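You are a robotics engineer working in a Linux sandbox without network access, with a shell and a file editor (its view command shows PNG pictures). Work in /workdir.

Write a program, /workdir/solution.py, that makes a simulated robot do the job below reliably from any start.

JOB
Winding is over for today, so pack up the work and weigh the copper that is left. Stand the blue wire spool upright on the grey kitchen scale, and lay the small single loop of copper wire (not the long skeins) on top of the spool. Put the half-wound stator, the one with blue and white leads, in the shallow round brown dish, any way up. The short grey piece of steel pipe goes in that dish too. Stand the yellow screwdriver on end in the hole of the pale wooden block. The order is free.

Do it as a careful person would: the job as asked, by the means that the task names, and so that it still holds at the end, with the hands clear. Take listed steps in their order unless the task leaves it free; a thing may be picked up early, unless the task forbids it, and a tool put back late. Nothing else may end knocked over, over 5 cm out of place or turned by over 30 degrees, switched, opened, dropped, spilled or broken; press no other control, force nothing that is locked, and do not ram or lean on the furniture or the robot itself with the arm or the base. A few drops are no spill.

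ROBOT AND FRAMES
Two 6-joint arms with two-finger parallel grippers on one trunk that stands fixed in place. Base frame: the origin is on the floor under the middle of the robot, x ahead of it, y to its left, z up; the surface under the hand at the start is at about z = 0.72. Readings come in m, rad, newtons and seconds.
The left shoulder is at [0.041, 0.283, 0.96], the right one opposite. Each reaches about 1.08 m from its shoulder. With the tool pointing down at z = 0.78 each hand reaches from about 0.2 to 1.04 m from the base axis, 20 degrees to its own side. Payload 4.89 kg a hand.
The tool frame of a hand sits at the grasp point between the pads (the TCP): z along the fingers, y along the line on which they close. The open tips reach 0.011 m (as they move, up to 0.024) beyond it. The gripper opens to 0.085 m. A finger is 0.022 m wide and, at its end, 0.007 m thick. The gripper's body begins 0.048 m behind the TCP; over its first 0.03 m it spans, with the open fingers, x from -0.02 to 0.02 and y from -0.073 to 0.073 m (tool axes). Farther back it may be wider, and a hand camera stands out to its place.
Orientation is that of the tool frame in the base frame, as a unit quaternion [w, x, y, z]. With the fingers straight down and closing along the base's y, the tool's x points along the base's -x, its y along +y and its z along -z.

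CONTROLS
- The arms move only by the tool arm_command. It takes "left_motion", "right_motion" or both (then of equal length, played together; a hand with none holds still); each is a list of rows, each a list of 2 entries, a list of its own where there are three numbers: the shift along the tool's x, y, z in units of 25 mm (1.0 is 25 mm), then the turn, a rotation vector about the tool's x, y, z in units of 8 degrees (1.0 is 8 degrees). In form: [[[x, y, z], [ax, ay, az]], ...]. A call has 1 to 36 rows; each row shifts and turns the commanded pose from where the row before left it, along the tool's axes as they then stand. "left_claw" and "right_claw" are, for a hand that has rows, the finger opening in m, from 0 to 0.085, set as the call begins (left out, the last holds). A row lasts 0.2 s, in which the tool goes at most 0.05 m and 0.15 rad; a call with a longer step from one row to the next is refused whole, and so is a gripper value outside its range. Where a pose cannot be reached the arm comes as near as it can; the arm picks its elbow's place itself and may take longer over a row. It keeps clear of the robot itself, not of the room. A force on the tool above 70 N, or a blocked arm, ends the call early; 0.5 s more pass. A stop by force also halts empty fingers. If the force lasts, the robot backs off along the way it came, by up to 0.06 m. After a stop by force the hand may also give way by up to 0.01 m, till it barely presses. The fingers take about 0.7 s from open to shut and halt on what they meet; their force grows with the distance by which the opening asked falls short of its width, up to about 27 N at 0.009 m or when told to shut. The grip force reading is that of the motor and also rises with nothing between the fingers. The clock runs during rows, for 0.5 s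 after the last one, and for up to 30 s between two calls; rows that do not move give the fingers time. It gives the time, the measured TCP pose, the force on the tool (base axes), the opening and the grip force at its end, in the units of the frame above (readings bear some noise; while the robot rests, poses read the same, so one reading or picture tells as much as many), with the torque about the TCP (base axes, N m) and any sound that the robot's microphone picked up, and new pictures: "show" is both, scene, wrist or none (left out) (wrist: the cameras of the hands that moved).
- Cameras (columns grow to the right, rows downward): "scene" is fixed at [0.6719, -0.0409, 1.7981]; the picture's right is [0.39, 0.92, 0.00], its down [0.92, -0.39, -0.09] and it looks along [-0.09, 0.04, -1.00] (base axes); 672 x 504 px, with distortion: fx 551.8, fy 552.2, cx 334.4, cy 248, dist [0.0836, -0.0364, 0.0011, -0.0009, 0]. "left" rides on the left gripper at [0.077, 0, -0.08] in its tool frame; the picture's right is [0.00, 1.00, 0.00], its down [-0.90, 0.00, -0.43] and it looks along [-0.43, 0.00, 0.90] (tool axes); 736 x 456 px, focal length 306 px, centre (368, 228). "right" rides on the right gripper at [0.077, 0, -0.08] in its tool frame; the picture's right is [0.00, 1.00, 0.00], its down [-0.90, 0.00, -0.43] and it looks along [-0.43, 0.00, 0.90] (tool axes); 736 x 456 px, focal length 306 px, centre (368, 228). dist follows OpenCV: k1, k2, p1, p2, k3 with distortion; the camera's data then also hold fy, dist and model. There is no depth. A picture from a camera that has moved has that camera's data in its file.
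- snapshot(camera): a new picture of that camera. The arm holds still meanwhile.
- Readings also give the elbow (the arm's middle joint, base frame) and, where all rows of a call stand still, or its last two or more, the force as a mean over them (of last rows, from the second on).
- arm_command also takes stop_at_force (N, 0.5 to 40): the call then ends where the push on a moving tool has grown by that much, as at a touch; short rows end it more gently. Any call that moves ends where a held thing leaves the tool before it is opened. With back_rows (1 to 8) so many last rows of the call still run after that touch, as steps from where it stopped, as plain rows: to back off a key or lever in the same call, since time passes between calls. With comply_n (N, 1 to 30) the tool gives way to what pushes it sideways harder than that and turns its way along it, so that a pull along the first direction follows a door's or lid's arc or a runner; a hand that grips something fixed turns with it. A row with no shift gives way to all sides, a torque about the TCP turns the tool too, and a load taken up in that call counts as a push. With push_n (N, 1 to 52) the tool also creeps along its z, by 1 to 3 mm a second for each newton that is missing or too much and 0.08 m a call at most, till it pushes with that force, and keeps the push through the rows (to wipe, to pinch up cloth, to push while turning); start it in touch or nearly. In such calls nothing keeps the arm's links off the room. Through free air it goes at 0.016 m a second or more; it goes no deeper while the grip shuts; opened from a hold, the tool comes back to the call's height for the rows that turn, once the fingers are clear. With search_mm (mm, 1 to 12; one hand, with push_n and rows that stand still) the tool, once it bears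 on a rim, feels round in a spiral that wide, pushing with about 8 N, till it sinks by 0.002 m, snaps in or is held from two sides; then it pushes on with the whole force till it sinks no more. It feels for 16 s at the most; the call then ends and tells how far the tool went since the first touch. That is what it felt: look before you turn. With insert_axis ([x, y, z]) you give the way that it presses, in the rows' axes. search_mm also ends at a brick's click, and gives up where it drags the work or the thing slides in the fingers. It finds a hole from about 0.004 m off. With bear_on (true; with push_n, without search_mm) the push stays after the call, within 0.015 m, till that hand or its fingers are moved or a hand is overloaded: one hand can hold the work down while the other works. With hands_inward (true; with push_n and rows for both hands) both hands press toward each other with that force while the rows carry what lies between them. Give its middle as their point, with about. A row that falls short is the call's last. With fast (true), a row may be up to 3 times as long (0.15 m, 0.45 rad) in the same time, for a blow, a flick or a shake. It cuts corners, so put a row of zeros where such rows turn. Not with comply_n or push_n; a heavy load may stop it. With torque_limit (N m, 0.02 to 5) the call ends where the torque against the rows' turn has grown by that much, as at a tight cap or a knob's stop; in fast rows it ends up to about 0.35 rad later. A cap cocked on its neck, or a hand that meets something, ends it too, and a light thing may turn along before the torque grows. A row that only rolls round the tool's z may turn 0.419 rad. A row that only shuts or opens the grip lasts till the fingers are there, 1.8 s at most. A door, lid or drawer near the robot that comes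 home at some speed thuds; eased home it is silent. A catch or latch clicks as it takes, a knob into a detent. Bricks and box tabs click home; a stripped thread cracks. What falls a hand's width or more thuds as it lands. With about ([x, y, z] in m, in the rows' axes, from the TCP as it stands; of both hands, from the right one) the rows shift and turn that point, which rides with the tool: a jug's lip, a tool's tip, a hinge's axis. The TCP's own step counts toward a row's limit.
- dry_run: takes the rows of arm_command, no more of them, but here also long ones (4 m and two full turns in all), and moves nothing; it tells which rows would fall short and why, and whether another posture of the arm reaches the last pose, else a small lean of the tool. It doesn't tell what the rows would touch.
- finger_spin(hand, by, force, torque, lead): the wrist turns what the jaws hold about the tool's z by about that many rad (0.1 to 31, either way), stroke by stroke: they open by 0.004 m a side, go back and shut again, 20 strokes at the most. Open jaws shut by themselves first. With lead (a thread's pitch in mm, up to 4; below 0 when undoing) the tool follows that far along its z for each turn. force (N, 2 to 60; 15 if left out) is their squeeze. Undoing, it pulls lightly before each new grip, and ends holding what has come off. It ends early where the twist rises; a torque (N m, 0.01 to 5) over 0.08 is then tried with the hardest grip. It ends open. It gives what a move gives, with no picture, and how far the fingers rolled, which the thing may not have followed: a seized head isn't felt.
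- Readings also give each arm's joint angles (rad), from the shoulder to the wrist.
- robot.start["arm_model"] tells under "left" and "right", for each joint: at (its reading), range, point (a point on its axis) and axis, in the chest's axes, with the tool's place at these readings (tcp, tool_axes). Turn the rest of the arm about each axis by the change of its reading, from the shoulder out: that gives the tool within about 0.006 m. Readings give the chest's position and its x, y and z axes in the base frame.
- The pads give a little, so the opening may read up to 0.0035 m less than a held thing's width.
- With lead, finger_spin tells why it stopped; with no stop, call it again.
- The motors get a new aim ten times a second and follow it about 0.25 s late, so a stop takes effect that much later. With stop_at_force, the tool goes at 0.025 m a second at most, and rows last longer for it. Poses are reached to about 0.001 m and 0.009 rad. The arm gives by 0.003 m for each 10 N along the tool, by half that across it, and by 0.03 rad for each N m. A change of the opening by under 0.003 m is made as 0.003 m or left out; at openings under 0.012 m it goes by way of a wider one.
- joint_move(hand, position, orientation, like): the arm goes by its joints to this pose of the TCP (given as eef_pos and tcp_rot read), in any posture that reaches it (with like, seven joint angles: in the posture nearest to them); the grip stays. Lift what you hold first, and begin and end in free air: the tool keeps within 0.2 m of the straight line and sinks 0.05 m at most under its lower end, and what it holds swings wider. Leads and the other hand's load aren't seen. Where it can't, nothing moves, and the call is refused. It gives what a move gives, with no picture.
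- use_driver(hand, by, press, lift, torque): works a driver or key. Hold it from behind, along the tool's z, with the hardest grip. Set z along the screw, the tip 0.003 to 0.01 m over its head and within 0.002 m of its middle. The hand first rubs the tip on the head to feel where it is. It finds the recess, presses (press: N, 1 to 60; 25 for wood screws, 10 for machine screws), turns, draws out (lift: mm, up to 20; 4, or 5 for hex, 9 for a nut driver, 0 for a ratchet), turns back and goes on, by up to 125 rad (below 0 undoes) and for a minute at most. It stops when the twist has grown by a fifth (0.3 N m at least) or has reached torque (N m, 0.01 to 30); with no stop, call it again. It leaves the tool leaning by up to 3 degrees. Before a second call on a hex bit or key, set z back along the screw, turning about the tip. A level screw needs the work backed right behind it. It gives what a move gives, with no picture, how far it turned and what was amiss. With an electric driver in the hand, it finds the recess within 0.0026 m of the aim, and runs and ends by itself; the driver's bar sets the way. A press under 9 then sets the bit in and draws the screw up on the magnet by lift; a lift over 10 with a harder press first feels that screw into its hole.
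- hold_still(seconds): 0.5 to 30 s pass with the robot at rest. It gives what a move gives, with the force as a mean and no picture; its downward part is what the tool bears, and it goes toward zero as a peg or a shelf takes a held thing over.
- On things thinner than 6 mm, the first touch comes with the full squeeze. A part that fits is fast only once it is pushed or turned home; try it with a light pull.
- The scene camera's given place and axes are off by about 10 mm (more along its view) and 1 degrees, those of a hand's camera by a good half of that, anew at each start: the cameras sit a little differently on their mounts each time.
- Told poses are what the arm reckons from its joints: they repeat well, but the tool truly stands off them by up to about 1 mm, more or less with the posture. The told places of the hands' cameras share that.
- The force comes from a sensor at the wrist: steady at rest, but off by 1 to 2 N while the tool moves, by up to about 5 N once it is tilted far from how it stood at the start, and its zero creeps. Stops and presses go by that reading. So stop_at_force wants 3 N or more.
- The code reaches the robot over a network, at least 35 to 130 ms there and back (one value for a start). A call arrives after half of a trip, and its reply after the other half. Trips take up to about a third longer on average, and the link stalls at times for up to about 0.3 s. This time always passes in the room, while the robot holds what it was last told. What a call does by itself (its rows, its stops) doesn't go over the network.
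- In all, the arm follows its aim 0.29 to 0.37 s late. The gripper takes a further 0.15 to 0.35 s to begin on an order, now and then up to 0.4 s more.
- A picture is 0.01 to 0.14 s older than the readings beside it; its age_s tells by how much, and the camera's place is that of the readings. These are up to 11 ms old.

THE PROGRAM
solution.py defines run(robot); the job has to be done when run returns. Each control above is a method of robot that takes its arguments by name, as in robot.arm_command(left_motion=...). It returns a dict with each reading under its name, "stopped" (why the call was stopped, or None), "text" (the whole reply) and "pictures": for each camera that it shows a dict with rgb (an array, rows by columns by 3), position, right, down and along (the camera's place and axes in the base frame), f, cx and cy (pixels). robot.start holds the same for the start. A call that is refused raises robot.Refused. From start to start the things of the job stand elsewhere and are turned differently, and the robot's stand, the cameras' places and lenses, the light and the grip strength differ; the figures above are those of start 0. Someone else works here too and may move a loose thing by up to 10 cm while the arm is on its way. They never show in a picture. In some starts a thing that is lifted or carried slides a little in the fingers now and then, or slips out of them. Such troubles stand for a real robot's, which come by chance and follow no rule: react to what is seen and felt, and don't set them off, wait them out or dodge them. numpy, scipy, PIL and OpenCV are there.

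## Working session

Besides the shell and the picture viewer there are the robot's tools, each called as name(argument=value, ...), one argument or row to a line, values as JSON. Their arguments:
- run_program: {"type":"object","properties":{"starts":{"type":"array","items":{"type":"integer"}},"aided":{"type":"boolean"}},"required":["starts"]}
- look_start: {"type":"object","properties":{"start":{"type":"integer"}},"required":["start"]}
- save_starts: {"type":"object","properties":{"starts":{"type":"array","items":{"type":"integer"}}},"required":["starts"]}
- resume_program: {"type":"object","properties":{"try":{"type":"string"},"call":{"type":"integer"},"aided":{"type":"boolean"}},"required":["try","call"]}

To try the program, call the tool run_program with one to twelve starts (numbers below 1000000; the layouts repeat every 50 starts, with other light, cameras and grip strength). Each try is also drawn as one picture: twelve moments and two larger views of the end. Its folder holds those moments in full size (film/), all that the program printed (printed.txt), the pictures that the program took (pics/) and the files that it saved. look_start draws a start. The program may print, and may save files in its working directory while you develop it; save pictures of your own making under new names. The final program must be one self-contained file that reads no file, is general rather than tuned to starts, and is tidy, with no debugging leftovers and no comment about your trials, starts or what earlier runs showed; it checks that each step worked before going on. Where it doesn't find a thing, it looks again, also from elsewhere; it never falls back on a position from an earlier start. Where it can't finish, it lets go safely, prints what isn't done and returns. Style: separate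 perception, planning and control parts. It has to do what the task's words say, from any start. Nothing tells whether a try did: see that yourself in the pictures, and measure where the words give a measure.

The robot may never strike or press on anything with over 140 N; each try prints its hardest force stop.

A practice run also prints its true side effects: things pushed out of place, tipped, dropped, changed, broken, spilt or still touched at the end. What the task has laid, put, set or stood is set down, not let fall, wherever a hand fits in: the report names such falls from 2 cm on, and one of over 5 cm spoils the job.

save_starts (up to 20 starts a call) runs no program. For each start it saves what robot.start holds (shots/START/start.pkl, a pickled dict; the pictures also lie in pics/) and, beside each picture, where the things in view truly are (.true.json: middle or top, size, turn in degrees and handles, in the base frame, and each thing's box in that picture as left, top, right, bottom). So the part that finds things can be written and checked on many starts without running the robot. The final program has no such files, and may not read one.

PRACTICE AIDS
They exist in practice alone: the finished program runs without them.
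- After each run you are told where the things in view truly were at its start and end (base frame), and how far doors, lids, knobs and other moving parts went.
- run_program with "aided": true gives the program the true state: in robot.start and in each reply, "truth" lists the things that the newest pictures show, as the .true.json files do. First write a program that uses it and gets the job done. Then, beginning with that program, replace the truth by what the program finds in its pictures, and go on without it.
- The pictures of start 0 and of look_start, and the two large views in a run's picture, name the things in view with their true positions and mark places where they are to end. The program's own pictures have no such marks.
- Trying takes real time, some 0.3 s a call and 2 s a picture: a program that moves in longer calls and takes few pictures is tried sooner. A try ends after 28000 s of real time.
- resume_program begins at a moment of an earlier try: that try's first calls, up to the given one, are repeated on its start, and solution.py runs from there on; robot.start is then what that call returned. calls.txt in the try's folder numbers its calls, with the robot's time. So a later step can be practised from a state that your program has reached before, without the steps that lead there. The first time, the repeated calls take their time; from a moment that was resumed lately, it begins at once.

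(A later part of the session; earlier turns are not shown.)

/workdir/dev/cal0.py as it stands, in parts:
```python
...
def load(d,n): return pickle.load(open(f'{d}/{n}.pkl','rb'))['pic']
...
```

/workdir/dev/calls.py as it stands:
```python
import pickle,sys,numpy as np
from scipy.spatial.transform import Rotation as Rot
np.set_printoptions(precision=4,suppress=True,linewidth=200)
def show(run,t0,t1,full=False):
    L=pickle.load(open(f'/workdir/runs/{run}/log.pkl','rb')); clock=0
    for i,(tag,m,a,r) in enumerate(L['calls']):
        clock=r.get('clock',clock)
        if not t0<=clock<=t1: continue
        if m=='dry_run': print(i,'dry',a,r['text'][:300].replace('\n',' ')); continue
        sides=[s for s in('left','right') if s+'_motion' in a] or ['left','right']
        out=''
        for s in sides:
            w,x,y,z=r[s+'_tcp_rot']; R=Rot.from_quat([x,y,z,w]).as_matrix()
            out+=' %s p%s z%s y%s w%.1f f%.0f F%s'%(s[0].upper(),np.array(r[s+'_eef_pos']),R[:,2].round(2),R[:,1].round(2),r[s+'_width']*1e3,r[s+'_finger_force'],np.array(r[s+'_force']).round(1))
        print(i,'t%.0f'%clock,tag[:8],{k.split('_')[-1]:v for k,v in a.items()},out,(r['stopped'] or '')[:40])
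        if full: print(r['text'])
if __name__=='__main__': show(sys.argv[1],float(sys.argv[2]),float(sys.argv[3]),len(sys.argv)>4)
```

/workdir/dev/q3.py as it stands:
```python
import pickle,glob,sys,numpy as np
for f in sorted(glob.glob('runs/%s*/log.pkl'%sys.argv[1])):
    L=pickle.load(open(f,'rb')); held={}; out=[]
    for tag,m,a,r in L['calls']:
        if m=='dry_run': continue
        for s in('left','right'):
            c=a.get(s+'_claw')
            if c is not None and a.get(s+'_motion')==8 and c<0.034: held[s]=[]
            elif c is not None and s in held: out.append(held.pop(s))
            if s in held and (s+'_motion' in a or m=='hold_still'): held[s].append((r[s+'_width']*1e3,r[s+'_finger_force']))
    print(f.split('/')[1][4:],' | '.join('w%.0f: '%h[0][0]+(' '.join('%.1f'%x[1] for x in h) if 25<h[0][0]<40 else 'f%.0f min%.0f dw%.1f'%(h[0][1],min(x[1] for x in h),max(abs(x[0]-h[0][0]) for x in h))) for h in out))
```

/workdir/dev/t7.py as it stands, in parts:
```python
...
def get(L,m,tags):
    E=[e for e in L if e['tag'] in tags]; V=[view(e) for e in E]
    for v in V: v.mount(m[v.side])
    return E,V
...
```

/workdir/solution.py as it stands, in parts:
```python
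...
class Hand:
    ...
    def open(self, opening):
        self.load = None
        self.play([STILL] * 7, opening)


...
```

run_program(
  starts=[15,17,52,55,57,60,62,63,66,68,69,70],
  aided=true,
)

```text
start 15: the program ran to its end; ended at 762 s after 298 calls; force stops 0; side effects: none; picture: runs/026_start15/film.png
truly, at the start (base frame, m): pipe drift middle [0.842, -0.069, 0.729], turned -9.0 degrees; ceiling fan cover middle [0.4, 0.03, 0.74], turned -90.0 degrees; blue wire spool middle [0.74, 0.281, 0.766], turned 102.0 degrees; kitchen scale pan top [0.43, 0.268, 0.738], turned 0.0 degrees; small copper coil middle [0.714, 0.117, 0.723]; half-wound stator middle [0.82, 0.082, 0.778], turned -91.0 degrees; taped screwdriver middle [0.706, -0.018, 0.729], turned 21.0 degrees; pale winding stand bore top [0.45, -0.18, 0.744], turned -90.0 degrees; pale winding stand middle [0.45, -0.18, 0.742], turned -90.0 degrees; pliers middle [0.775, -0.086, 0.73], turned 38.0 degrees; pliers handle middle [0.756, -0.071, 0.73], turned to -0.0 degrees (shut 0.0, open 32.0); thin copper skein middle [0.835, -0.174, 0.728]; thick copper skein middle [0.834, -0.156, 0.724]; thick copper skein middle [0.852, -0.181, 0.725]; pin punch middle [0.842, -0.144, 0.725], turned -105.0 degrees; thin copper skein middle [0.872, -0.182, 0.725]
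truly, at the end (base frame, m): pipe drift middle [0.452, 0.025, 0.732], turned 1.0 degrees; ceiling fan cover middle [0.4, 0.03, 0.74], turned -90.0 degrees; blue wire spool middle [0.431, 0.272, 0.782], turned 102.0 degrees; small copper coil middle [0.431, 0.272, 0.827]; half-wound stator middle [0.392, 0.008, 0.782], turned -94.0 degrees; taped screwdriver middle [0.41, -0.178, 0.819], turned -4.0 degrees; pale winding stand bore top [0.45, -0.18, 0.744], turned -90.0 degrees; kitchen scale middle [0.43, 0.25, 0.729], turned 0.0 degrees; pale winding stand middle [0.45, -0.18, 0.742], turned -90.0 degrees; kitchen scale tare button middle [0.485, 0.164, 0.739], slid to -0.0 (shut 0.0, open 0.002); paint brush middle [0.515, -0.77, 0.728], turned -84.0 degrees; long screwdriver middle [0.77, -0.625, 0.73], turned -90.0 degrees; fully wound stator middle [0.65, -0.77, 0.808], turned -90.0 degrees
truly, parts that move: pliers handle turns from 0 (shut) to 32 (open) degrees: -0 at the start, -0 to -0 on the way, 0 at the end; kitchen scale tare button slides from 0 (shut) to 2 (open) mm: -0 at the start, -0 to -0 on the way, -0 at the end; stator bearing turns from 0 (shut) to 360 (open) degrees: 0 at the start, 0 to 0 on the way, -0 at the end
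table 0.7216
dish 0.74(1,-1) pipe 0.47(1,-1) in:0.58 R w16.0 in:0.67 dz2 pipe 0.50(1,0) => True t175
dish 0.74(1,-1) stator 0.63(1,1,0) in:0.53 L w12.8 in:0.66 dz-0 stator 0.67(1,-1,3) => True t265
scale 0.76(1,-1) spool 0.73(0,1) in:0.74 L w54.1 in:0.60 dz-1 spool 0.71(-0,-0) => True t391
spool 0.72(-0,-0) loop 0.62(2,-1) in:0.67 L w32.6 in:0.50 dz-2 spool 0.56(-0,-0) red1491 => True t480
block 0.75(1,-0) screwdriver 0.81(-1,-1,0) in:0.79 R w18.2 Setback with the screwdriver: it slipped out of the fingers.
block 0.75(1,-0) screwdriver 0.81(-1,-1,1) screwdriver 0.79(-1,-2,1) in:0.80 R w18.2 Setback with the screwdriver: it slipped out of the fingers.
block 0.75(-0,-0) screwdriver 0.77(-2,-2,0) screwdriver 0.75(-2,-2,1) in:0.76 R w18.2 held 0.48(0,-0,4) held 0.45(0,0,-0) dz-1 stand 0.55 30 => True t721
stator 0.65(0,-1,2) => True t729
spool 0.55(-0,-0) => True t748
spool 0.56(-0,-0) red1470 => True t759
The job is done.

start 17: the program ran to its end; ended at 718 s after 285 calls; force stops 0; side effects: none; picture: runs/026_start17/film.png
truly, at the start (base frame, m): pipe drift middle [0.892, -0.119, 0.729], turned -9.0 degrees; ceiling fan cover middle [0.418, -0.031, 0.74], turned 89.0 degrees; blue wire spool middle [0.941, 0.254, 0.766], turned -86.0 degrees; kitchen scale pan top [0.48, 0.218, 0.738], turned 0.0 degrees; small copper coil middle [0.764, 0.066, 0.723]; half-wound stator middle [0.87, 0.032, 0.778], turned -91.0 degrees; taped screwdriver middle [0.756, -0.068, 0.729], turned 21.0 degrees; pale winding stand bore top [0.5, -0.23, 0.744], turned -90.0 degrees; kitchen scale tare button middle [0.535, 0.114, 0.739], slid to -0.0 (shut 0.0, open 0.002); kitchen scale middle [0.48, 0.2, 0.729], turned 0.0 degrees; pale winding stand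 middle [0.5, -0.23, 0.742], turned -90.0 degrees; stator lead middle [0.881, 0.064, 0.81]; stator lead middle [0.877, 0.037, 0.825]; stator lead middle [0.887, 0.069, 0.808]; woven sack middle [0.807, 0.007, 0.721], its own corners [[0.587, 0.296, 0.721], [0.608, -0.281, 0.722], [1.032, -0.298, 0.721], [1.045, 0.316, 0.721]], 100% lying open; flowered oilcloth middle [0.811, -0.007, 0.72], its own corners [[0.599, 0.286, 0.72], [0.616, -0.307, 0.72], [1.028, -0.313, 0.72], [1.035, 0.294, 0.72]], 100% lying open
truly, at the end (base frame, m): pipe drift middle [0.47, -0.03, 0.732], turned 0.0 degrees; ceiling fan cover middle [0.418, -0.031, 0.74], turned 89.0 degrees; blue wire spool middle [0.481, 0.222, 0.782], turned -85.0 degrees; small copper coil middle [0.483, 0.223, 0.828]; half-wound stator middle [0.405, -0.028, 0.784], turned -92.0 degrees; taped screwdriver middle [0.463, -0.228, 0.818], turned -4.0 degrees; pale winding stand bore top [0.5, -0.23, 0.744], turned -90.0 degrees; pale winding stand middle [0.5, -0.23, 0.742], turned -90.0 degrees; kitchen scale middle [0.48, 0.2, 0.729], turned 0.0 degrees
truly, parts that move: kitchen scale tare button slides from 0 (shut) to 2 (open) mm: -0 at the start, -0 to -0 on the way, -0 at the end; pliers handle turns from 0 (shut) to 32 (open) degrees: -0 at the start, -0 to -0 on the way, -0 at the end; stator bearing turns from 0 (shut) to 360 (open) degrees: 0 at the start, 0 to 0 on the way, -0 at the end; vice screw turns from 0 (shut) to 5040 (open) degrees: 0.1 at the start, 0.1 to 0.1 on the way, 0.1 at the end; vice tommy bar slides from 0 (shut) to 132 (open) mm: -0 at the start, -0 to -0 on the way, -0 at the end
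table 0.7228
dish 0.77(-1,1) pipe 0.61(2,0) in:0.63 R w16.0 in:0.66 dz-2 pipe 0.53(-1,2) => True t170
dish 0.77(-1,1) stator 0.68(0,2,0) in:0.61 L w12.9 in:0.66 dz-2 stator 0.64(-1,1,4) => True t268
scale 0.77(1,1) spool 0.73(-1,2) in:0.73 L w53.0 in:0.60 dz-1 spool 0.70(-1,1) => True t402
spool 0.69(-1,1) loop 0.64(1,0) in:0.69 L w33.3 Setback with the loop: it slipped out of the fingers.
spool 0.70(-1,1) loop NONE loop 0.48(0,0) in:0.53 L w32.0 in:0.50 dz-2 spool 0.57(-1,1) red1364 => True t576
block 0.77(-1,1) screwdriver 0.83(-3,-0,3) in:0.78 R w18.4 held 0.59(-0,-0,-0) held 0.66(-0,0,0) dz-1 stand 0.57 28 => True t678
stator 0.62(-0,1,3) => True t686
spool 0.57(-1,1) => True t705
spool 0.57(-1,1) red1374 => True t715
The job is done.

start 52: the program ran to its end; ended at 628 s after 244 calls; force stops 0; side effects: none; picture: runs/026_start52/film.png
truly, at the start (base frame, m): pipe drift middle [0.892, -0.069, 0.729], turned -9.0 degrees; ceiling fan cover middle [0.443, -0.002, 0.74], turned -87.0 degrees; blue wire spool middle [0.941, 0.305, 0.766], turned -86.0 degrees; kitchen scale pan top [0.48, 0.268, 0.738], turned 0.0 degrees; small copper coil middle [0.764, 0.117, 0.723]; half-wound stator middle [0.87, 0.082, 0.778], turned -91.0 degrees; taped screwdriver middle [0.756, -0.018, 0.729], turned 21.0 degrees; pale winding stand bore top [0.5, -0.18, 0.744], turned -90.0 degrees; kitchen scale tare button middle [0.535, 0.164, 0.739], slid to -0.0 (shut 0.0, open 0.002); kitchen scale middle [0.48, 0.25, 0.729], turned 0.0 degrees; pale winding stand middle [0.5, -0.18, 0.742], turned -90.0 degrees; stator lead middle [0.877, 0.087, 0.825]; stator lead middle [0.881, 0.115, 0.81]; stator lead middle [0.887, 0.119, 0.808]; woven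 sack middle [0.807, 0.057, 0.721], its own corners [[0.587, 0.346, 0.721], [0.608, -0.231, 0.722], [1.032, -0.248, 0.721], [1.045, 0.366, 0.721]], 100% lying open; flowered oilcloth middle [0.811, 0.043, 0.72], its own corners [[0.599, 0.336, 0.72], [0.616, -0.257, 0.72], [1.028, -0.263, 0.72], [1.035, 0.345, 0.72]], 100% lying open
truly, at the end (base frame, m): pipe drift middle [0.495, 0.0, 0.732], turned -1.0 degrees; ceiling fan cover middle [0.443, -0.002, 0.74], turned -87.0 degrees; blue wire spool middle [0.481, 0.271, 0.782], turned -85.0 degrees; small copper coil middle [0.482, 0.273, 0.827]; half-wound stator middle [0.433, 0.002, 0.784], turned -90.0 degrees; taped screwdriver middle [0.461, -0.18, 0.819], turned -1.0 degrees; pale winding stand bore top [0.5, -0.18, 0.744], turned -90.0 degrees; kitchen scale middle [0.48, 0.25, 0.729], turned 0.0 degrees; pale winding stand middle [0.5, -0.18, 0.742], turned -90.0 degrees; kitchen scale tare button middle [0.535, 0.164, 0.739], slid to -0.0 (shut 0.0, open 0.002); paint brush middle [0.565, -0.77, 0.728], turned -84.0 degrees; tape drawer middle [0.46, -0.394, 0.586], slid to 0.0 (shut 0.0, open 0.32)
truly, parts that move: kitchen scale tare button slides from 0 (shut) to 2 (open) mm: -0 at the start, -0 to -0 on the way, -0 at the end; pliers handle turns from 0 (shut) to 32 (open) degrees: -0 at the start, -0 to -0 on the way, -0 at the end; tool drawer slides from 0 (shut) to 320 (open) mm: 0 at the start, 0 to 0 on the way, 0 at the end; tape drawer slides from 0 (shut) to 320 (open) mm: 0 at the start, 0 to 0 on the way, 0 at the end; stator bearing turns from 0 (shut) to 360 (open) degrees: 0 at the start, 0 to 0 on the way, -0 at the end; vice screw turns from 0 (shut) to 5040 (open) degrees: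 0.1 at the start, 0.1 to 0.1 on the way, 0.1 at the end; vice tommy bar slides from 0 (shut) to 132 (open) mm: -0 at the start, -0 to -0 on the way, -0 at the end; vice jaw slides from 0 (shut) to 70 (open) mm: 0 at the start, 0 to 0 on the way, 0 at the end
table 0.7221
dish 0.73(-0,1) pipe 0.56(2,0) in:0.60 R w16.1 in:0.63 dz-2 pipe 0.63(-0,1) => True t170
dish 0.74(-0,1) stator 0.69(0,1,1) in:0.62 L w12.7 in:0.62 dz-1 stator 0.63(1,1,3) => True t260
scale 0.78(1,1) spool 0.72(-1,0) in:0.73 L w53.3 in:0.60 dz-1 spool 0.71(0,1) => True t395
spool 0.72(0,1) loop 0.63(2,-0) in:0.67 L w32.8 in:0.50 dz-3 spool 0.56(0,1) red1492 => True t481
block 0.78(2,1) screwdriver 0.84(-2,-1,2) in:0.79 R w18.5 held 0.50(0,-0,-1) dz-2 stand 0.55 30 => True t586
stator 0.60(1,1,2) => True t594
spool 0.56(0,1) => True t614
spool 0.56(0,1) red1515 => True t624
The job is done.

start 55: the program ran to its end; ended at 621 s after 248 calls; force stops 0; side effects: none; picture: runs/026_start55/film.png
truly, at the start (base frame, m): pipe drift middle [0.892, -0.169, 0.729], turned -9.0 degrees; ceiling fan cover middle [0.411, -0.092, 0.74], turned 91.0 degrees; blue wire spool middle [0.757, 0.167, 0.766], turned 165.0 degrees; kitchen scale pan top [0.48, 0.168, 0.738], turned 0.0 degrees; small copper coil middle [0.764, 0.017, 0.723]; half-wound stator middle [0.87, -0.018, 0.778], turned -91.0 degrees; taped screwdriver middle [0.756, -0.118, 0.729], turned 21.0 degrees; pale winding stand bore top [0.5, -0.28, 0.744], turned -90.0 degrees; pale winding stand middle [0.5, -0.28, 0.742], turned -90.0 degrees; kitchen scale middle [0.48, 0.15, 0.729], turned 0.0 degrees; kitchen scale tare button middle [0.535, 0.064, 0.739], slid to -0.0 (shut 0.0, open 0.002); pliers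 handle middle [0.806, -0.171, 0.73], turned to -0.0 degrees (shut 0.0, open 32.0); pliers middle [0.825, -0.186, 0.73], turned 38.0 degrees
truly, at the end (base frame, m): pipe drift middle [0.462, -0.092, 0.732], turned 1.0 degrees; ceiling fan cover middle [0.411, -0.092, 0.74], turned 91.0 degrees; blue wire spool middle [0.478, 0.173, 0.782], turned 165.0 degrees; small copper coil middle [0.478, 0.174, 0.827]; half-wound stator middle [0.402, -0.088, 0.784], turned -92.0 degrees; taped screwdriver middle [0.464, -0.277, 0.818], turned -6.0 degrees; pale winding stand bore top [0.5, -0.28, 0.744], turned -90.0 degrees; pale winding stand middle [0.5, -0.28, 0.742], turned -90.0 degrees; stator lead middle [0.394, -0.097, 0.831]; kitchen scale middle [0.48, 0.15, 0.729], turned 0.0 degrees
truly, parts that move: kitchen scale tare button slides from 0 (shut) to 2 (open) mm: -0 at the start, -0 to -0 on the way, -0 at the end; pliers handle turns from 0 (shut) to 32 (open) degrees: -0 at the start, -0 to -0 on the way, 0 at the end; stator bearing turns from 0 (shut) to 360 (open) degrees: 0 at the start, 0 to 0 on the way, -0 at the end
table 0.7210
dish 0.73(-0,-0) pipe 0.53(-0,0) in:0.60 R w15.9 in:0.68 dz1 pipe 0.63(-1,1) => True t170
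dish 0.74(-0,-0) stator 0.63(-1,2,0) in:0.52 L w12.9 in:0.64 dz-0 stator 0.62(-1,1,1) => True t262
scale 0.78(-1,0) spool 0.75(-1,1) in:0.74 L w54.0 in:0.61 dz-1 spool 0.72(-1,0) => True t388
spool 0.72(-1,0) loop 0.63(1,-0) in:0.66 L w32.4 in:0.52 dz-1 spool 0.56(-1,0) red1584 => True t475
block 0.76(-1,1) screwdriver 0.83(-3,-0,-1) in:0.79 R w18.3 held 0.49(0,-0,-0) held 0.49(-1,0,-0) dz-1 stand 0.55 28 => True t572
stator 0.62(-1,1,0) => True t586
spool 0.56(-1,0) => True t608
spool 0.56(-1,0) red1577 => True t618
The job is done.

start 57: the program ran to its end; ended at 634 s after 245 calls; force stops 0; side effects: none; picture: runs/026_start57/film.png
truly, at the start (base frame, m): pipe drift middle [0.892, -0.169, 0.729], turned -9.0 degrees; ceiling fan cover middle [0.446, -0.093, 0.74], turned 99.0 degrees; blue wire spool middle [0.784, 0.171, 0.765], turned -1.0 degrees; kitchen scale pan top [0.48, 0.168, 0.738], turned 0.0 degrees; small copper coil middle [0.764, 0.016, 0.723]; half-wound stator middle [0.87, -0.018, 0.778], turned -91.0 degrees; taped screwdriver middle [0.756, -0.118, 0.729], turned 21.0 degrees; pale winding stand bore top [0.5, -0.28, 0.744], turned -90.0 degrees; pale winding stand middle [0.5, -0.28, 0.742], turned -90.0 degrees; kitchen scale tare button middle [0.535, 0.064, 0.739], slid to -0.0 (shut 0.0, open 0.002); kitchen scale middle [0.48, 0.15, 0.729], turned 0.0 degrees; stator lead middle [0.881, 0.014, 0.81]; stator lead middle [0.877, -0.013, 0.825]; stator lead middle [0.887, 0.019, 0.808]; pliers handle middle [0.806, -0.171, 0.73], turned to -0.0 degrees (shut 0.0, open 32.0); pliers middle [0.825, -0.186, 0.73], turned 38.0 degrees
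truly, at the end (base frame, m): pipe drift middle [0.498, -0.093, 0.732], turned -1.0 degrees; ceiling fan cover middle [0.446, -0.093, 0.74], turned 99.0 degrees; blue wire spool middle [0.481, 0.169, 0.782], turned -1.0 degrees; small copper coil middle [0.482, 0.17, 0.827]; half-wound stator middle [0.438, -0.091, 0.784], turned -92.0 degrees; taped screwdriver middle [0.463, -0.277, 0.818], turned -6.0 degrees; pale winding stand bore top [0.5, -0.28, 0.744], turned -90.0 degrees; pale winding stand middle [0.5, -0.28, 0.742], turned -90.0 degrees; stator lead middle [0.43, -0.1, 0.831]; kitchen scale middle [0.48, 0.15, 0.729], turned 0.0 degrees
truly, parts that move: kitchen scale tare button slides from 0 (shut) to 2 (open) mm: -0 at the start, -0 to -0 on the way, -0 at the end; pliers handle turns from 0 (shut) to 32 (open) degrees: -0 at the start, -0 to -0 on the way, 0 at the end; stator bearing turns from 0 (shut) to 360 (open) degrees: 0 at the start, 0 to 0 on the way, -0 at the end
table 0.7221
dish 0.73(1,-1) pipe 0.57(1,0) in:0.62 R w15.8 in:0.66 dz-0 pipe 0.62(0,1) => True t172
dish 0.72(1,-1) stator 0.62(0,1,1) in:0.56 L w13.0 in:0.59 dz-1 stator 0.57(-0,1,1) => True t266
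scale 0.78(1,0) spool 0.76(-0,1) in:0.75 L w53.6 in:0.60 dz-0 spool 0.72(0,1) => True t395
spool 0.72(-1,1) loop 0.62(2,-1) in:0.66 L w31.7 in:0.51 dz-2 spool 0.57(0,-0) red1324 => True t484
block 0.76(1,0) screwdriver 0.80(-2,-1,1) in:0.78 R w18.4 held 0.51(1,-0,-1) dz-2 stand 0.55 28 => True t584
stator 0.59(0,1,4) => True t598
spool 0.58(0,-0) => True t620
spool 0.57(0,-0) red1314 => True t631
The job is done.

start 60: the program ran to its end; ended at 641 s after 246 calls; force stops 0; side effects: none; picture: runs/026_start60/film.png
truly, at the start (base frame, m): pipe drift middle [0.892, -0.169, 0.729], turned -9.0 degrees; ceiling fan cover middle [0.406, -0.092, 0.74], turned 98.0 degrees; blue wire spool middle [0.941, 0.205, 0.766], turned -86.0 degrees; kitchen scale pan top [0.48, 0.168, 0.738], turned 0.0 degrees; small copper coil middle [0.764, 0.017, 0.723]; half-wound stator middle [0.87, -0.018, 0.778], turned -91.0 degrees; taped screwdriver middle [0.756, -0.118, 0.729], turned 21.0 degrees; pale winding stand bore top [0.5, -0.28, 0.744], turned -90.0 degrees; kitchen scale middle [0.48, 0.15, 0.729], turned 0.0 degrees; kitchen scale tare button middle [0.535, 0.064, 0.739], slid to -0.0 (shut 0.0, open 0.002); pale winding stand middle [0.5, -0.28, 0.742], turned -90.0 degrees; stator lead middle [0.881, 0.015, 0.81]; stator lead middle [0.877, -0.013, 0.825]; stator lead middle [0.887, 0.019, 0.808]; woven sack middle [0.807, -0.043, 0.721], its own corners [[0.587, 0.246, 0.721], [0.608, -0.331, 0.722], [1.032, -0.348, 0.721], [1.045, 0.266, 0.721]], 100% lying open; flowered oilcloth middle [0.811, -0.057, 0.72], its own corners [[0.599, 0.236, 0.72], [0.616, -0.357, 0.72], [1.028, -0.363, 0.72], [1.035, 0.245, 0.72]], 100% lying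 open
truly, at the end (base frame, m): pipe drift middle [0.456, -0.093, 0.732], turned -1.0 degrees; ceiling fan cover middle [0.406, -0.092, 0.74], turned 98.0 degrees; blue wire spool middle [0.482, 0.168, 0.782], turned -85.0 degrees; small copper coil middle [0.481, 0.168, 0.827]; half-wound stator middle [0.397, -0.088, 0.784], turned -92.0 degrees; taped screwdriver middle [0.463, -0.279, 0.818], turned -3.0 degrees; pale winding stand bore top [0.5, -0.28, 0.744], turned -90.0 degrees; pale winding stand middle [0.5, -0.28, 0.742], turned -90.0 degrees; stator lead middle [0.389, -0.098, 0.831]; kitchen scale middle [0.48, 0.15, 0.729], turned 0.0 degrees; tape drawer middle [0.46, -0.494, 0.586], slid to 0.0 (shut 0.0, open 0.32)
truly, parts that move: kitchen scale tare button slides from 0 (shut) to 2 (open) mm: -0 at the start, -0 to -0 on the way, -0 at the end; pliers handle turns from 0 (shut) to 32 (open) degrees: -0 at the start, -0 to -0 on the way, -0 at the end; tool drawer slides from 0 (shut) to 320 (open) mm: 0 at the start, 0 to 0 on the way, 0 at the end; tape drawer slides from 0 (shut) to 320 (open) mm: 0 at the start, 0 to 0 on the way, 0 at the end; stator bearing turns from 0 (shut) to 360 (open) degrees: 0 at the start, 0 to 0 on the way, -0 at the end; vice screw turns from 0 (shut) to 5040 (open) degrees: 0.1 at the start, 0.1 to 0.1 on the way, 0.1 at the end; vice tommy bar slides from 0 (shut) to 132 (open) mm: -0 at the start, -0 to -0 on the way, -0 at the end
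table 0.7211
dish 0.76(1,-0) pipe 0.57(2,0) in:0.63 R w16.1 in:0.65 dz-0 pipe 0.68(1,0) => True t172
dish 0.76(1,-0) stator 0.70(1,2,0) in:0.60 L w12.7 in:0.60 dz-2 stator 0.58(-0,-0,2) => True t266
scale 0.78(2,0) spool 0.73(0,0) in:0.74 L w53.3 in:0.60 dz-0 spool 0.71(0,1) => True t403
spool 0.71(0,-0) loop 0.63(3,-0) in:0.65 L w31.7 in:0.51 dz-2 spool 0.56(1,-0) red1370 => True t491
block 0.78(1,0) screwdriver 0.85(-2,-1,1) in:0.79 R w18.5 held 0.48(1,-0,-1) dz-1 stand 0.57 28 => True t590
stator 0.60(0,-0,2) => True t604
spool 0.56(0,-0) => True t626
spool 0.56(1,-0) red1360 => True t637
The job is done.

start 62: the program ran to its end; ended at 651 s after 246 calls; force stops 0; side effects: none; picture: runs/026_start62/film.png
truly, at the start (base frame, m): pipe drift middle [0.892, -0.169, 0.729], turned -9.0 degrees; ceiling fan cover middle [0.392, -0.097, 0.74], turned 173.0 degrees; blue wire spool middle [0.941, 0.204, 0.766], turned -86.0 degrees; kitchen scale pan top [0.48, 0.168, 0.738], turned 0.0 degrees; small copper coil middle [0.764, 0.016, 0.723]; half-wound stator middle [0.87, -0.018, 0.778], turned -91.0 degrees; taped screwdriver middle [0.756, -0.118, 0.729], turned 21.0 degrees; pale winding stand bore top [0.5, -0.28, 0.744], turned -90.0 degrees; kitchen scale middle [0.48, 0.15, 0.729], turned 0.0 degrees; kitchen scale tare button middle [0.535, 0.064, 0.739], slid to -0.0 (shut 0.0, open 0.002); pale winding stand middle [0.5, -0.28, 0.742], turned -90.0 degrees; pliers handle middle [0.806, -0.171, 0.73], turned to -0.0 degrees (shut 0.0, open 32.0); pliers middle [0.825, -0.186, 0.73], turned 38.0 degrees; thin copper skein middle [0.885, -0.274, 0.728]; thick copper skein middle [0.884, -0.256, 0.724]
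truly, at the end (base frame, m): pipe drift middle [0.445, -0.099, 0.732], turned -1.0 degrees; ceiling fan cover middle [0.392, -0.097, 0.74], turned 173.0 degrees; blue wire spool middle [0.48, 0.169, 0.782], turned -86.0 degrees; small copper coil middle [0.481, 0.17, 0.827]; half-wound stator middle [0.381, -0.096, 0.784], turned -91.0 degrees; taped screwdriver middle [0.464, -0.276, 0.818], turned -7.0 degrees; pale winding stand bore top [0.5, -0.28, 0.744], turned -90.0 degrees; pale winding stand middle [0.5, -0.28, 0.742], turned -90.0 degrees; stator lead middle [0.373, -0.105, 0.831]; kitchen scale middle [0.48, 0.15, 0.729], turned 0.0 degrees; tape drawer middle [0.46, -0.494, 0.586], slid to 0.0 (shut 0.0, open 0.32); stator lead middle [0.379, -0.075, 0.826]; stator lead middle [0.385, -0.071, 0.827]
truly, parts that move: kitchen scale tare button slides from 0 (shut) to 2 (open) mm: -0 at the start, -0 to -0 on the way, -0 at the end; pliers handle turns from 0 (shut) to 32 (open) degrees: -0 at the start, -0 to -0 on the way, 0 at the end; tool drawer slides from 0 (shut) to 320 (open) mm: 0 at the start, 0 to 0 on the way, 0 at the end; tape drawer slides from 0 (shut) to 320 (open) mm: 0 at the start, 0 to 0 on the way, 0 at the end; stator bearing turns from 0 (shut) to 360 (open) degrees: 0 at the start, 0 to 0 on the way, -0 at the end; vice screw turns from 0 (shut) to 5040 (open) degrees: 0.1 at the start, 0.1 to 0.1 on the way, 0.1 at the end; vice tommy bar slides from 0 (shut) to 132 (open) mm: -0 at the start, -0 to -0 on the way, -0 at the end
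table 0.7220
dish 0.76(0,-1) pipe 0.58(1,-1) in:0.61 R w16.0 in:0.66 dz-1 pipe 0.68(-0,-1) => True t175
dish 0.76(0,-1) stator 0.68(-0,-0,-0) in:0.57 L w12.8 in:0.61 dz5 stator 0.59(-0,-1,4) => True t272
scale 0.77(1,-2) spool 0.74(-1,-0) in:0.74 L w53.2 in:0.61 dz-2 spool 0.71(-1,-0) => True t410
spool 0.73(-1,-0) loop 0.60(2,-1) in:0.64 L w32.5 in:0.51 dz-2 spool 0.56(-1,-0) red1401 => True t500
block 0.77(1,-1) screwdriver 0.86(-3,-2,1) in:0.78 R w18.4 held 0.54(-1,-0,2) dz1 stand 0.52 28 => True t600
stator 0.60(-1,-2,4) => True t614
spool 0.56(-1,-0) => True t636
spool 0.56(-1,-0) red1387 => True t647
The job is done.

start 63: the program ran to its end; ended at 641 s after 237 calls; force stops 0; side effects: none; picture: runs/026_start63/film.png
truly, at the start (base frame, m): pipe drift middle [0.842, -0.069, 0.729], turned -9.0 degrees; ceiling fan cover middle [0.314, -0.003, 0.74], turned 87.0 degrees; blue wire spool middle [0.891, 0.304, 0.766], turned -86.0 degrees; kitchen scale pan top [0.43, 0.268, 0.738], turned 0.0 degrees; small copper coil middle [0.714, 0.116, 0.723]; half-wound stator middle [0.82, 0.082, 0.778], turned -91.0 degrees; taped screwdriver middle [0.706, -0.018, 0.729], turned 21.0 degrees; pale winding stand bore top [0.45, -0.18, 0.744], turned -90.0 degrees; pale winding stand middle [0.45, -0.18, 0.742], turned -90.0 degrees; pliers handle middle [0.756, -0.071, 0.73], turned to -0.0 degrees (shut 0.0, open 32.0); pliers middle [0.775, -0.086, 0.73], turned 38.0 degrees; stator lead middle [0.827, 0.087, 0.825]; stator lead middle [0.831, 0.114, 0.81]; stator lead middle [0.837, 0.119, 0.808]; kitchen scale middle [0.43, 0.25, 0.729], turned 0.0 degrees; kitchen scale tare button middle [0.485, 0.164, 0.739], slid to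 -0.0 (shut 0.0, open 0.002)
truly, at the end (base frame, m): pipe drift middle [0.365, -0.002, 0.732], turned 0.0 degrees; ceiling fan cover middle [0.314, -0.003, 0.74], turned 87.0 degrees; blue wire spool middle [0.432, 0.268, 0.782], turned -86.0 degrees; small copper coil middle [0.432, 0.27, 0.827]; half-wound stator middle [0.301, -0.002, 0.784], turned -93.0 degrees; taped screwdriver middle [0.413, -0.178, 0.818], turned -3.0 degrees; pale winding stand bore top [0.45, -0.18, 0.744], turned -90.0 degrees; kitchen scale middle [0.43, 0.25, 0.729], turned 0.0 degrees; pale winding stand middle [0.45, -0.18, 0.742], turned -90.0 degrees; kitchen scale tare button middle [0.485, 0.164, 0.739], slid to -0.0 (shut 0.0, open 0.002); paint brush middle [0.515, -0.77, 0.728], turned -84.0 degrees; long screwdriver middle [0.77, -0.625, 0.73], turned -90.0 degrees; fully wound stator middle [0.65, -0.77, 0.808], turned -90.0 degrees; tape drawer middle [0.41, -0.394, 0.586], slid to 0.0 (shut 0.0, open 0.32)
truly, parts that move: pliers handle turns from 0 (shut) to 32 (open) degrees: -0 at the start, -0 to -0 on the way, -0 at the end; kitchen scale tare button slides from 0 (shut) to 2 (open) mm: -0 at the start, -0 to -0 on the way, -0 at the end; tape drawer slides from 0 (shut) to 320 (open) mm: 0 at the start, 0 to 0 on the way, 0 at the end; stator bearing turns from 0 (shut) to 360 (open) degrees: 0 at the start, 0 to 0 on the way, -0 at the end; tool drawer slides from 0 (shut) to 320 (open) mm: 0 at the start, 0 to 0 on the way, 0 at the end; vice screw turns from 0 (shut) to 5040 (open) degrees: 0.1 at the start, 0.1 to 0.1 on the way, 0.1 at the end; vice tommy bar slides from 0 (shut) to 132 (open) mm: -0 at the start, -0 to -0 on the way, -0 at the end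; vice jaw slides from 0 (shut) to 70 (open) mm: 0 at the start, 0 to 0 on the way, 0 at the end
table 0.7216
dish 0.74(0,0) pipe 0.54(1,0) in:0.58 R w16.1 in:0.65 dz0 pipe 0.61(0,1) => True t175
dish 0.74(0,0) stator 0.70(1,1,1) in:0.58 L w12.7 in:0.69 dz1 stator 0.60(0,0,4) => True t270
scale 0.77(1,1) spool 0.75(-0,1) in:0.74 L w53.5 in:0.60 dz-1 spool 0.72(0,2) => True t403
spool 0.73(-1,2) loop 0.61(2,-0) in:0.64 L w32.4 in:0.51 dz-2 spool 0.57(0,-0) red1333 => True t492
block 0.76(1,1) screwdriver 0.82(-2,-1,1) in:0.78 R w18.5 held 0.50(0,-1,-1) dz-1 stand 0.56 28 => True t599
stator 0.61(-0,0,3) => True t607
spool 0.58(0,-0) => True t628
spool 0.58(0,-0) red1368 => True t638
The job is done.

start 66: the program ran to its end; ended at 633 s after 248 calls; force stops 0; side effects: none; picture: runs/026_start66/film.png
truly, at the start (base frame, m): pipe drift middle [0.842, -0.119, 0.729], turned -9.0 degrees; ceiling fan cover middle [0.4, -0.02, 0.74], turned -90.0 degrees; blue wire spool middle [0.718, 0.192, 0.765], turned -80.0 degrees; kitchen scale pan top [0.43, 0.218, 0.738], turned 0.0 degrees; small copper coil middle [0.714, 0.066, 0.723]; half-wound stator middle [0.82, 0.032, 0.778], turned -91.0 degrees; taped screwdriver middle [0.706, -0.068, 0.729], turned 21.0 degrees; pale winding stand bore top [0.45, -0.23, 0.744], turned -90.0 degrees; kitchen scale tare button middle [0.485, 0.114, 0.739], slid to -0.0 (shut 0.0, open 0.002); kitchen scale middle [0.43, 0.2, 0.729], turned 0.0 degrees; pliers middle [0.775, -0.136, 0.73], turned 38.0 degrees; pliers handle middle [0.756, -0.121, 0.73], turned to -0.0 degrees (shut 0.0, open 32.0); thin copper skein middle [0.835, -0.224, 0.728]; thick copper skein middle [0.834, -0.206, 0.724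]; pin punch middle [0.842, -0.194, 0.725], turned -105.0 degrees; thick copper skein middle [0.852, -0.231, 0.725]
truly, at the end (base frame, m): pipe drift middle [0.452, -0.021, 0.732], turned 0.0 degrees; ceiling fan cover middle [0.4, -0.02, 0.74], turned -90.0 degrees; blue wire spool middle [0.43, 0.224, 0.782], turned -80.0 degrees; small copper coil middle [0.429, 0.224, 0.827]; half-wound stator middle [0.387, -0.018, 0.784], turned -92.0 degrees; taped screwdriver middle [0.414, -0.229, 0.818], turned -2.0 degrees; pale winding stand bore top [0.45, -0.23, 0.744], turned -90.0 degrees; pale winding stand middle [0.45, -0.23, 0.742], turned -90.0 degrees; kitchen scale middle [0.43, 0.2, 0.729], turned 0.0 degrees; tape drawer middle [0.41, -0.444, 0.586], slid to 0.0 (shut 0.0, open 0.32); long screwdriver middle [0.77, -0.675, 0.73], turned -90.0 degrees
truly, parts that move: kitchen scale tare button slides from 0 (shut) to 2 (open) mm: -0 at the start, -0 to -0 on the way, -0 at the end; pliers handle turns from 0 (shut) to 32 (open) degrees: -0 at the start, -0 to -0 on the way, -0 at the end; tool drawer slides from 0 (shut) to 320 (open) mm: 0 at the start, 0 to 0 on the way, 0 at the end; tape drawer slides from 0 (shut) to 320 (open) mm: 0 at the start, 0 to 0 on the way, 0 at the end; stator bearing turns from 0 (shut) to 360 (open) degrees: 0 at the start, 0 to 0 on the way, -0 at the end
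table 0.7216
dish 0.75(-1,-0) pipe 0.54(-1,-0) in:0.61 R w16.0 in:0.66 dz-0 pipe 0.67(-1,0) => True t176
dish 0.74(-1,-0) stator 0.67(0,1,-1) in:0.55 L w12.9 in:0.68 dz-1 stator 0.63(-0,-1,2) => True t269
scale 0.77(-1,1) spool 0.73(-1,0) in:0.73 L w53.0 in:0.60 dz-0 spool 0.71(-1,2) => True t392
spool 0.71(-1,1) loop 0.64(2,0) in:0.66 L w32.3 in:0.50 dz-2 spool 0.55(-1,1) red1633 => True t482
block 0.77(-1,-0) screwdriver 0.83(-4,-1,1) in:0.78 R w18.4 held 0.51(-1,0,1) held 0.52(-2,-0,-2) held 0.53(-1,0,1) held 0.52(-1,-0,1) dz0 stand 0.58 28 => True t590
stator 0.62(-0,-0,2) => True t598
spool 0.54(-1,1) => True t619
spool 0.54(-1,2) red1652 => True t630
The job is done.

start 68: the program ran to its end; ended at 738 s after 291 calls; force stops 0; side effects: none; picture: runs/026_start68/film.png
truly, at the start (base frame, m): pipe drift middle [0.892, -0.119, 0.729], turned -9.0 degrees; ceiling fan cover middle [0.397, -0.043, 0.74], turned 94.0 degrees; blue wire spool middle [0.757, 0.241, 0.765], turned -176.0 degrees; kitchen scale pan top [0.48, 0.218, 0.738], turned 0.0 degrees; small copper coil middle [0.764, 0.066, 0.723]; half-wound stator middle [0.87, 0.032, 0.778], turned -91.0 degrees; taped screwdriver middle [0.756, -0.068, 0.729], turned 21.0 degrees; pale winding stand bore top [0.5, -0.23, 0.744], turned -90.0 degrees; pale winding stand middle [0.5, -0.23, 0.742], turned -90.0 degrees; kitchen scale tare button middle [0.535, 0.114, 0.739], slid to -0.0 (shut 0.0, open 0.002); kitchen scale middle [0.48, 0.2, 0.729], turned 0.0 degrees; stator lead middle [0.881, 0.064, 0.81]; stator lead middle [0.887, 0.069, 0.808]; stator lead middle [0.877, 0.037, 0.825]; stator bearing middle [0.958, 0.134, 0.773], turned to 0.0 degrees (shut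 0.0, open 360.0); lined stator middle [0.959, 0.133, 0.776], turned -81.0 degrees
truly, at the end (base frame, m): pipe drift middle [0.449, -0.043, 0.732], turned -1.0 degrees; ceiling fan cover middle [0.397, -0.043, 0.74], turned 94.0 degrees; blue wire spool middle [0.481, 0.222, 0.782], turned -174.0 degrees; small copper coil middle [0.481, 0.222, 0.827]; half-wound stator middle [0.388, -0.04, 0.784], turned -92.0 degrees; taped screwdriver middle [0.462, -0.229, 0.819], turned -2.0 degrees; pale winding stand bore top [0.5, -0.23, 0.744], turned -90.0 degrees; pale winding stand middle [0.5, -0.23, 0.742], turned -90.0 degrees; kitchen scale middle [0.48, 0.2, 0.729], turned 0.0 degrees
truly, parts that move: kitchen scale tare button slides from 0 (shut) to 2 (open) mm: -0 at the start, -0 to -0 on the way, -0 at the end; stator bearing turns from 0 (shut) to 360 (open) degrees: 0 at the start, 0 to 0 on the way, 0 at the end; pliers handle turns from 0 (shut) to 32 (open) degrees: -0 at the start, -0 to -0 on the way, 0 at the end
table 0.7221
dish 0.74(1,-0) pipe 0.58(2,-0) in:0.64 R w15.8 in:0.67 dz1 pipe 0.61(-0,1) => True t170
dish 0.74(1,-0) stator 0.68(0,1,2) in:0.59 L w13.0 in:0.64 dz-0 stator 0.63(0,1,1) => True t268
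scale 0.80(1,-1) spool 0.73(0,-0) in:0.74 L w53.3 Setback with the spool: something was in the way.
scale 0.80(1,-1) spool 0.73(-0,0) spool 0.73(-0,0) in:0.75 L w53.3 in:0.60 dz0 spool 0.71(0,0) => True t500
spool 0.72(0,0) loop 0.66(2,-1) in:0.69 L w31.3 in:0.51 dz-2 spool 0.55(-1,0) red1588 => True t591
block 0.76(1,-0) screwdriver 0.82(-2,-0,-0) in:0.78 R w18.4 held 0.50(0,-0,-1) dz-2 stand 0.57 28 => True t688
stator 0.61(0,1,3) => True t702
spool 0.56(-1,0) => True t724
spool 0.55(-1,0) red1594 => True t735
The job is done.

start 69: the program ran to its end; ended at 624 s after 237 calls; force stops 0; side effects: none; picture: runs/026_start69/film.png
truly, at the start (base frame, m): pipe drift middle [0.842, -0.119, 0.729], turned -9.0 degrees; ceiling fan cover middle [0.307, -0.045, 0.74], turned 8.0 degrees; blue wire spool middle [0.742, 0.223, 0.765], turned 167.0 degrees; kitchen scale pan top [0.43, 0.218, 0.738], turned 0.0 degrees; small copper coil middle [0.714, 0.066, 0.723]; half-wound stator middle [0.82, 0.032, 0.778], turned -91.0 degrees; taped screwdriver middle [0.706, -0.068, 0.729], turned 21.0 degrees; pale winding stand bore top [0.45, -0.23, 0.744], turned -90.0 degrees; pale winding stand middle [0.45, -0.23, 0.742], turned -90.0 degrees; kitchen scale middle [0.43, 0.2, 0.729], turned 0.0 degrees; kitchen scale tare button middle [0.485, 0.114, 0.739], slid to -0.0 (shut 0.0, open 0.002)
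truly, at the end (base frame, m): pipe drift middle [0.36, -0.043, 0.732], turned 0.0 degrees; ceiling fan cover middle [0.307, -0.045, 0.74], turned 8.0 degrees; blue wire spool middle [0.429, 0.224, 0.782], turned 167.0 degrees; small copper coil middle [0.43, 0.224, 0.827]; half-wound stator middle [0.292, -0.044, 0.784], turned -94.0 degrees; taped screwdriver middle [0.411, -0.228, 0.819], turned -4.0 degrees; pale winding stand bore top [0.45, -0.23, 0.744], turned -90.0 degrees; pale winding stand middle [0.45, -0.23, 0.742], turned -90.0 degrees; kitchen scale middle [0.43, 0.2, 0.729], turned 0.0 degrees; tape drawer middle [0.41, -0.444, 0.586], slid to 0.0 (shut 0.0, open 0.32); long screwdriver middle [0.77, -0.675, 0.73], turned -90.0 degrees
truly, parts that move: kitchen scale tare button slides from 0 (shut) to 2 (open) mm: -0 at the start, -0 to -0 on the way, -0 at the end; pliers handle turns from 0 (shut) to 32 (open) degrees: -0 at the start, -0 to -0 on the way, -0 at the end; tool drawer slides from 0 (shut) to 320 (open) mm: 0 at the start, 0 to 0 on the way, 0 at the end; tape drawer slides from 0 (shut) to 320 (open) mm: 0 at the start, 0 to 0 on the way, 0 at the end; stator bearing turns from 0 (shut) to 360 (open) degrees: 0 at the start, 0 to 0 on the way, 0 at the end
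table 0.7216
dish 0.75(-1,0) pipe 0.55(0,-0) in:0.59 R w16.1 in:0.65 dz-2 pipe 0.68(-1,-0) => True t170
dish 0.75(-1,0) stator 0.65(-0,0,-0) in:0.52 L w12.9 in:0.67 dz-0 stator 0.57(-1,1,4) => True t268
scale 0.78(-1,-1) spool 0.75(-1,0) in:0.75 L w54.1 in:0.60 dz-1 spool 0.71(-0,0) => True t392
spool 0.70(-0,0) loop 0.62(1,-2) in:0.65 L w32.0 in:0.50 dz-2 spool 0.56(-0,0) red1571 => True t479
block 0.76(-0,-0) screwdriver 0.85(-3,-1,-0) in:0.77 R w18.4 held 0.50(-1,0,1) dz-0 stand 0.55 30 => True t574
stator 0.55(-0,0,2) => True t587
spool 0.55(-0,-1) => True t610
spool 0.55(-0,0) red1586 => True t621
The job is done.

start 70: the program ran to its end; ended at 713 s after 267 calls; force stops 0; side effects: none; picture: runs/026_start70/film.png
truly, at the start (base frame, m): pipe drift middle [0.842, -0.119, 0.729], turned -9.0 degrees; ceiling fan cover middle [0.304, -0.048, 0.74], turned 173.0 degrees; blue wire spool middle [0.891, 0.254, 0.766], turned -86.0 degrees; kitchen scale pan top [0.43, 0.218, 0.738], turned 0.0 degrees; small copper coil middle [0.714, 0.066, 0.723]; half-wound stator middle [0.82, 0.032, 0.778], turned -91.0 degrees; taped screwdriver middle [0.706, -0.068, 0.729], turned 21.0 degrees; pale winding stand bore top [0.45, -0.23, 0.744], turned -90.0 degrees; pale winding stand middle [0.45, -0.23, 0.742], turned -90.0 degrees; pliers handle middle [0.756, -0.121, 0.73], turned to -0.0 degrees (shut 0.0, open 32.0); pliers middle [0.775, -0.136, 0.73], turned 38.0 degrees; kitchen scale middle [0.43, 0.2, 0.729], turned 0.0 degrees; kitchen scale tare button middle [0.485, 0.114, 0.739], slid to -0.0 (shut 0.0, open 0.002); thin copper skein middle [0.835, -0.224, 0.728]; thick copper skein middle [0.834, -0.206, 0.724]; pin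 punch middle [0.842, -0.194, 0.725], turned -105.0 degrees
truly, at the end (base frame, m): pipe drift middle [0.358, -0.051, 0.732], turned 2.0 degrees; ceiling fan cover middle [0.304, -0.048, 0.74], turned 173.0 degrees; blue wire spool middle [0.43, 0.219, 0.782], turned -86.0 degrees; small copper coil middle [0.429, 0.218, 0.827]; half-wound stator middle [0.297, -0.068, 0.782], turned -92.0 degrees; taped screwdriver middle [0.413, -0.228, 0.818], turned -4.0 degrees; pale winding stand bore top [0.45, -0.23, 0.744], turned -90.0 degrees; pale winding stand middle [0.45, -0.23, 0.742], turned -90.0 degrees; kitchen scale middle [0.43, 0.2, 0.729], turned 0.0 degrees; long screwdriver middle [0.77, -0.675, 0.73], turned -90.0 degrees
truly, parts that move: pliers handle turns from 0 (shut) to 32 (open) degrees: -0 at the start, -0 to -0 on the way, -0 at the end; kitchen scale tare button slides from 0 (shut) to 2 (open) mm: -0 at the start, -0 to -0 on the way, -0 at the end; stator bearing turns from 0 (shut) to 360 (open) degrees: 0 at the start, 0 to 0 on the way, -0 at the end; tool drawer slides from 0 (shut) to 320 (open) mm: 0 at the start, 0 to 0 on the way, 0 at the end; tape drawer slides from 0 (shut) to 320 (open) mm: 0 at the start, 0 to 0 on the way, 0 at the end; vice screw turns from 0 (shut) to 5040 (open) degrees: 0.1 at the start, 0.1 to 0.1 on the way, 0.1 at the end; vice tommy bar slides from 0 (shut) to 132 (open) mm: -0 at the start, -0 to -0 on the way, -0 at the end
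table 0.7215
dish 0.75(-1,-1) pipe 0.47(0,-1) in:0.62 R w15.9 in:0.67 dz2 pipe 0.63(-0,1) => True t176
dish 0.75(-1,-1) stator 0.66(1,1,-1) in:0.56 L w12.9 in:0.67 dz20 stator 0.62(0,-0,4) => True t275
scale 0.79(-1,-1) spool 0.72(-0,1) in:0.71 L w53.7 in:0.60 dz-1 spool 0.68(0,-0) => True t415
spool 0.69(0,-0) loop 0.52(2,-1) in:0.51 L w30.3 in:0.49 dz-2 spool 0.53(-1,-0) red1652 => True t506
block 0.77(-0,-0) screwdriver 0.84(-3,-1,2) in:0.78 R w18.3 Setback with the screwdriver: it slipped out of the fingers.
block 0.76(-0,-0) screwdriver 0.84(-2,-1,2) in:0.78 R w18.3 held 0.55(0,-0,1) dz-0 stand 0.54 28 => True t656
stator 0.62(-1,-1,5) => True t670
spool 0.52(-1,-0) => True t699
spool 0.52(-1,-0) red1654 => True t710
The job is done.
```

```bash
cd /workdir; cp solution.py dev/sol_026.py; python3 dev/calls.py 026_start70 222 262 | cut -c1-200; python3 dev/q3.py 026; python3 - <<'E'
import pickle,glob
for f in sorted(glob.glob('/workdir/runs/026*/log.pkl')):
    L=pickle.load(open(f,'rb')); t=L['views'][-1]['truth']; t0=L['views'][12]['truth']
    import numpy as np
    mv={k:round(float(np.linalg.norm(np.subtract(t[k]['centre'],t0[k]['centre'])))*1e3) for k in t0 if 'centre' in t0[k]}
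    print(f.split('/')[3], {k[:8]:t[k].get('tilt') for k in('taped screwdriver','half-wound stator','blue wire spool','small copper coil')}, t['small copper coil']['size'],{k:v for k,v in mv.items() if 3<v<130})
E
```

```text
54 t224 start {'motion': 8, 'claw': 0.0}  L p[0.8338 0.0465 0.8189] z[-0.15 -0.15 -0.98] y[-0.7   0.72  0.  ] w12.9 f21 F[ 1.4 -0.6  0.1] 
55 t229 start {'motion': 24}  L p[0.8021 0.0151 0.8502] z[ 0.15  0.16 -0.98] y[-0.7   0.72  0.01] w12.9 f21 F[ -0.4   0.1 -10.9] 
56 t252 start {'motion': 14, 'force': 7}  L p[ 0.2892 -0.0511  0.883 ] z[ 0.15  0.15 -0.98] y[-0.7   0.72  0.  ] w12.9 f21 F[ -0.1  -0.7 -10.7] 
57 t256 start {'motion': 34, 'force': 5}  L p[ 0.2904 -0.051   0.8512] z[ 0.15  0.15 -0.98] y[-0.7   0.72  0.  ] w12.9 f20 F[  0.3   0.  -10.5] stopped in row 13 (left hand): the force
58 t258 start {'motion': 7, 'claw': 0.05}  L p[ 0.2904 -0.0509  0.8512] z[ 0.15  0.15 -0.98] y[-0.7   0.72  0.  ] w50.7 f0 F[ 0.7 -1.   0.1] 
59 t260 start {'motion': 4}  L p[ 0.2822 -0.0582  0.9   ] z[ 0.15  0.15 -0.98] y[-0.7   0.72  0.  ] w50.4 f0 F[ 0.3  0.3 -0.4] 
60 t261 start {'motion': 4}  L p[ 0.282  -0.0586  0.9613] z[ 0.15  0.15 -0.98] y[-0.7   0.72  0.  ] w50.4 f0 F[-0.4 -0.6 -0.3] 
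start15 w16: f22 min21 dw0.0 | w13: f22 min22 dw0.0 | w54: f21 min21 dw0.3 | w33: 1.4 1.6 0.8 1.8 | w18: f22 min1 dw18.2 | w18: f22 min18 dw18.2 | w18: f22 min21 dw0.3
start17 w16: f38 min38 dw0.0 | w13: f38 min37 dw0.0 | w53: f37 min36 dw0.0 | w33: 1.8 2.0 0.0 0.1 | w32: 1.3 1.6 1.0 1.4 | w18: f38 min37 dw0.0
start52 w16: f30 min30 dw0.0 | w13: f30 min30 dw0.0 | w53: f30 min29 dw0.0 | w33: 1.1 1.1 0.8 1.8 | w18: f30 min30 dw0.6
start55 w16: f28 min28 dw0.0 | w13: f28 min28 dw0.0 | w54: f28 min27 dw0.0 | w32: 1.0 1.2 1.0 1.3 | w18: f28 min27 dw0.3
start57 w16: f28 min28 dw0.0 | w13: f28 min28 dw0.0 | w54: f28 min27 dw0.3 | w32: 2.5 1.8 1.3 1.9 | w18: f28 min28 dw0.0
start60 w16: f23 min22 dw0.0 | w13: f23 min23 dw0.0 | w53: f23 min22 dw0.0 | w32: 1.8 1.8 1.0 1.3 | w18: f23 min22 dw0.0
start62 w16: f40 min40 dw0.0 | w13: f40 min40 dw0.0 | w53: f40 min38 dw0.0 | w32: 2.1 1.6 1.2 1.3 | w18: f40 min39 dw0.4
start63 w16: f23 min23 dw0.0 | w13: f24 min24 dw0.0 | w54: f24 min23 dw0.2 | w32: 2.3 1.9 0.9 1.4 | w18: f24 min24 dw0.0
start66 w16: f42 min42 dw0.0 | w13: f43 min42 dw0.0 | w53: f43 min41 dw0.0 | w32: 1.9 0.9 1.5 1.0 | w18: f43 min42 dw0.0
start68 w16: f44 min43 dw0.0 | w13: f44 min44 dw0.0 | w53: f43 min42 dw0.0 | w53: f43 min42 dw0.0 | w31: 1.7 1.2 1.1 1.2 | w18: f44 min43 dw0.4
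start69 w16: f34 min34 dw0.0 | w13: f34 min34 dw0.0 | w54: f34 min33 dw0.0 | w32: 1.3 1.4 1.8 1.4 | w18: f34 min34 dw0.0
start70 w16: f20 min20 dw0.0 | w13: f21 min20 dw0.0 | w54: f21 min20 dw0.6 | w30: 1.5 1.9 1.6 1.6 | w18: f21 min17 dw18.3 | w18: f21 min20 dw0.0Traceback (most recent call last):
  File "<stdin>", line 6, in <module>
KeyError: 'size'
```

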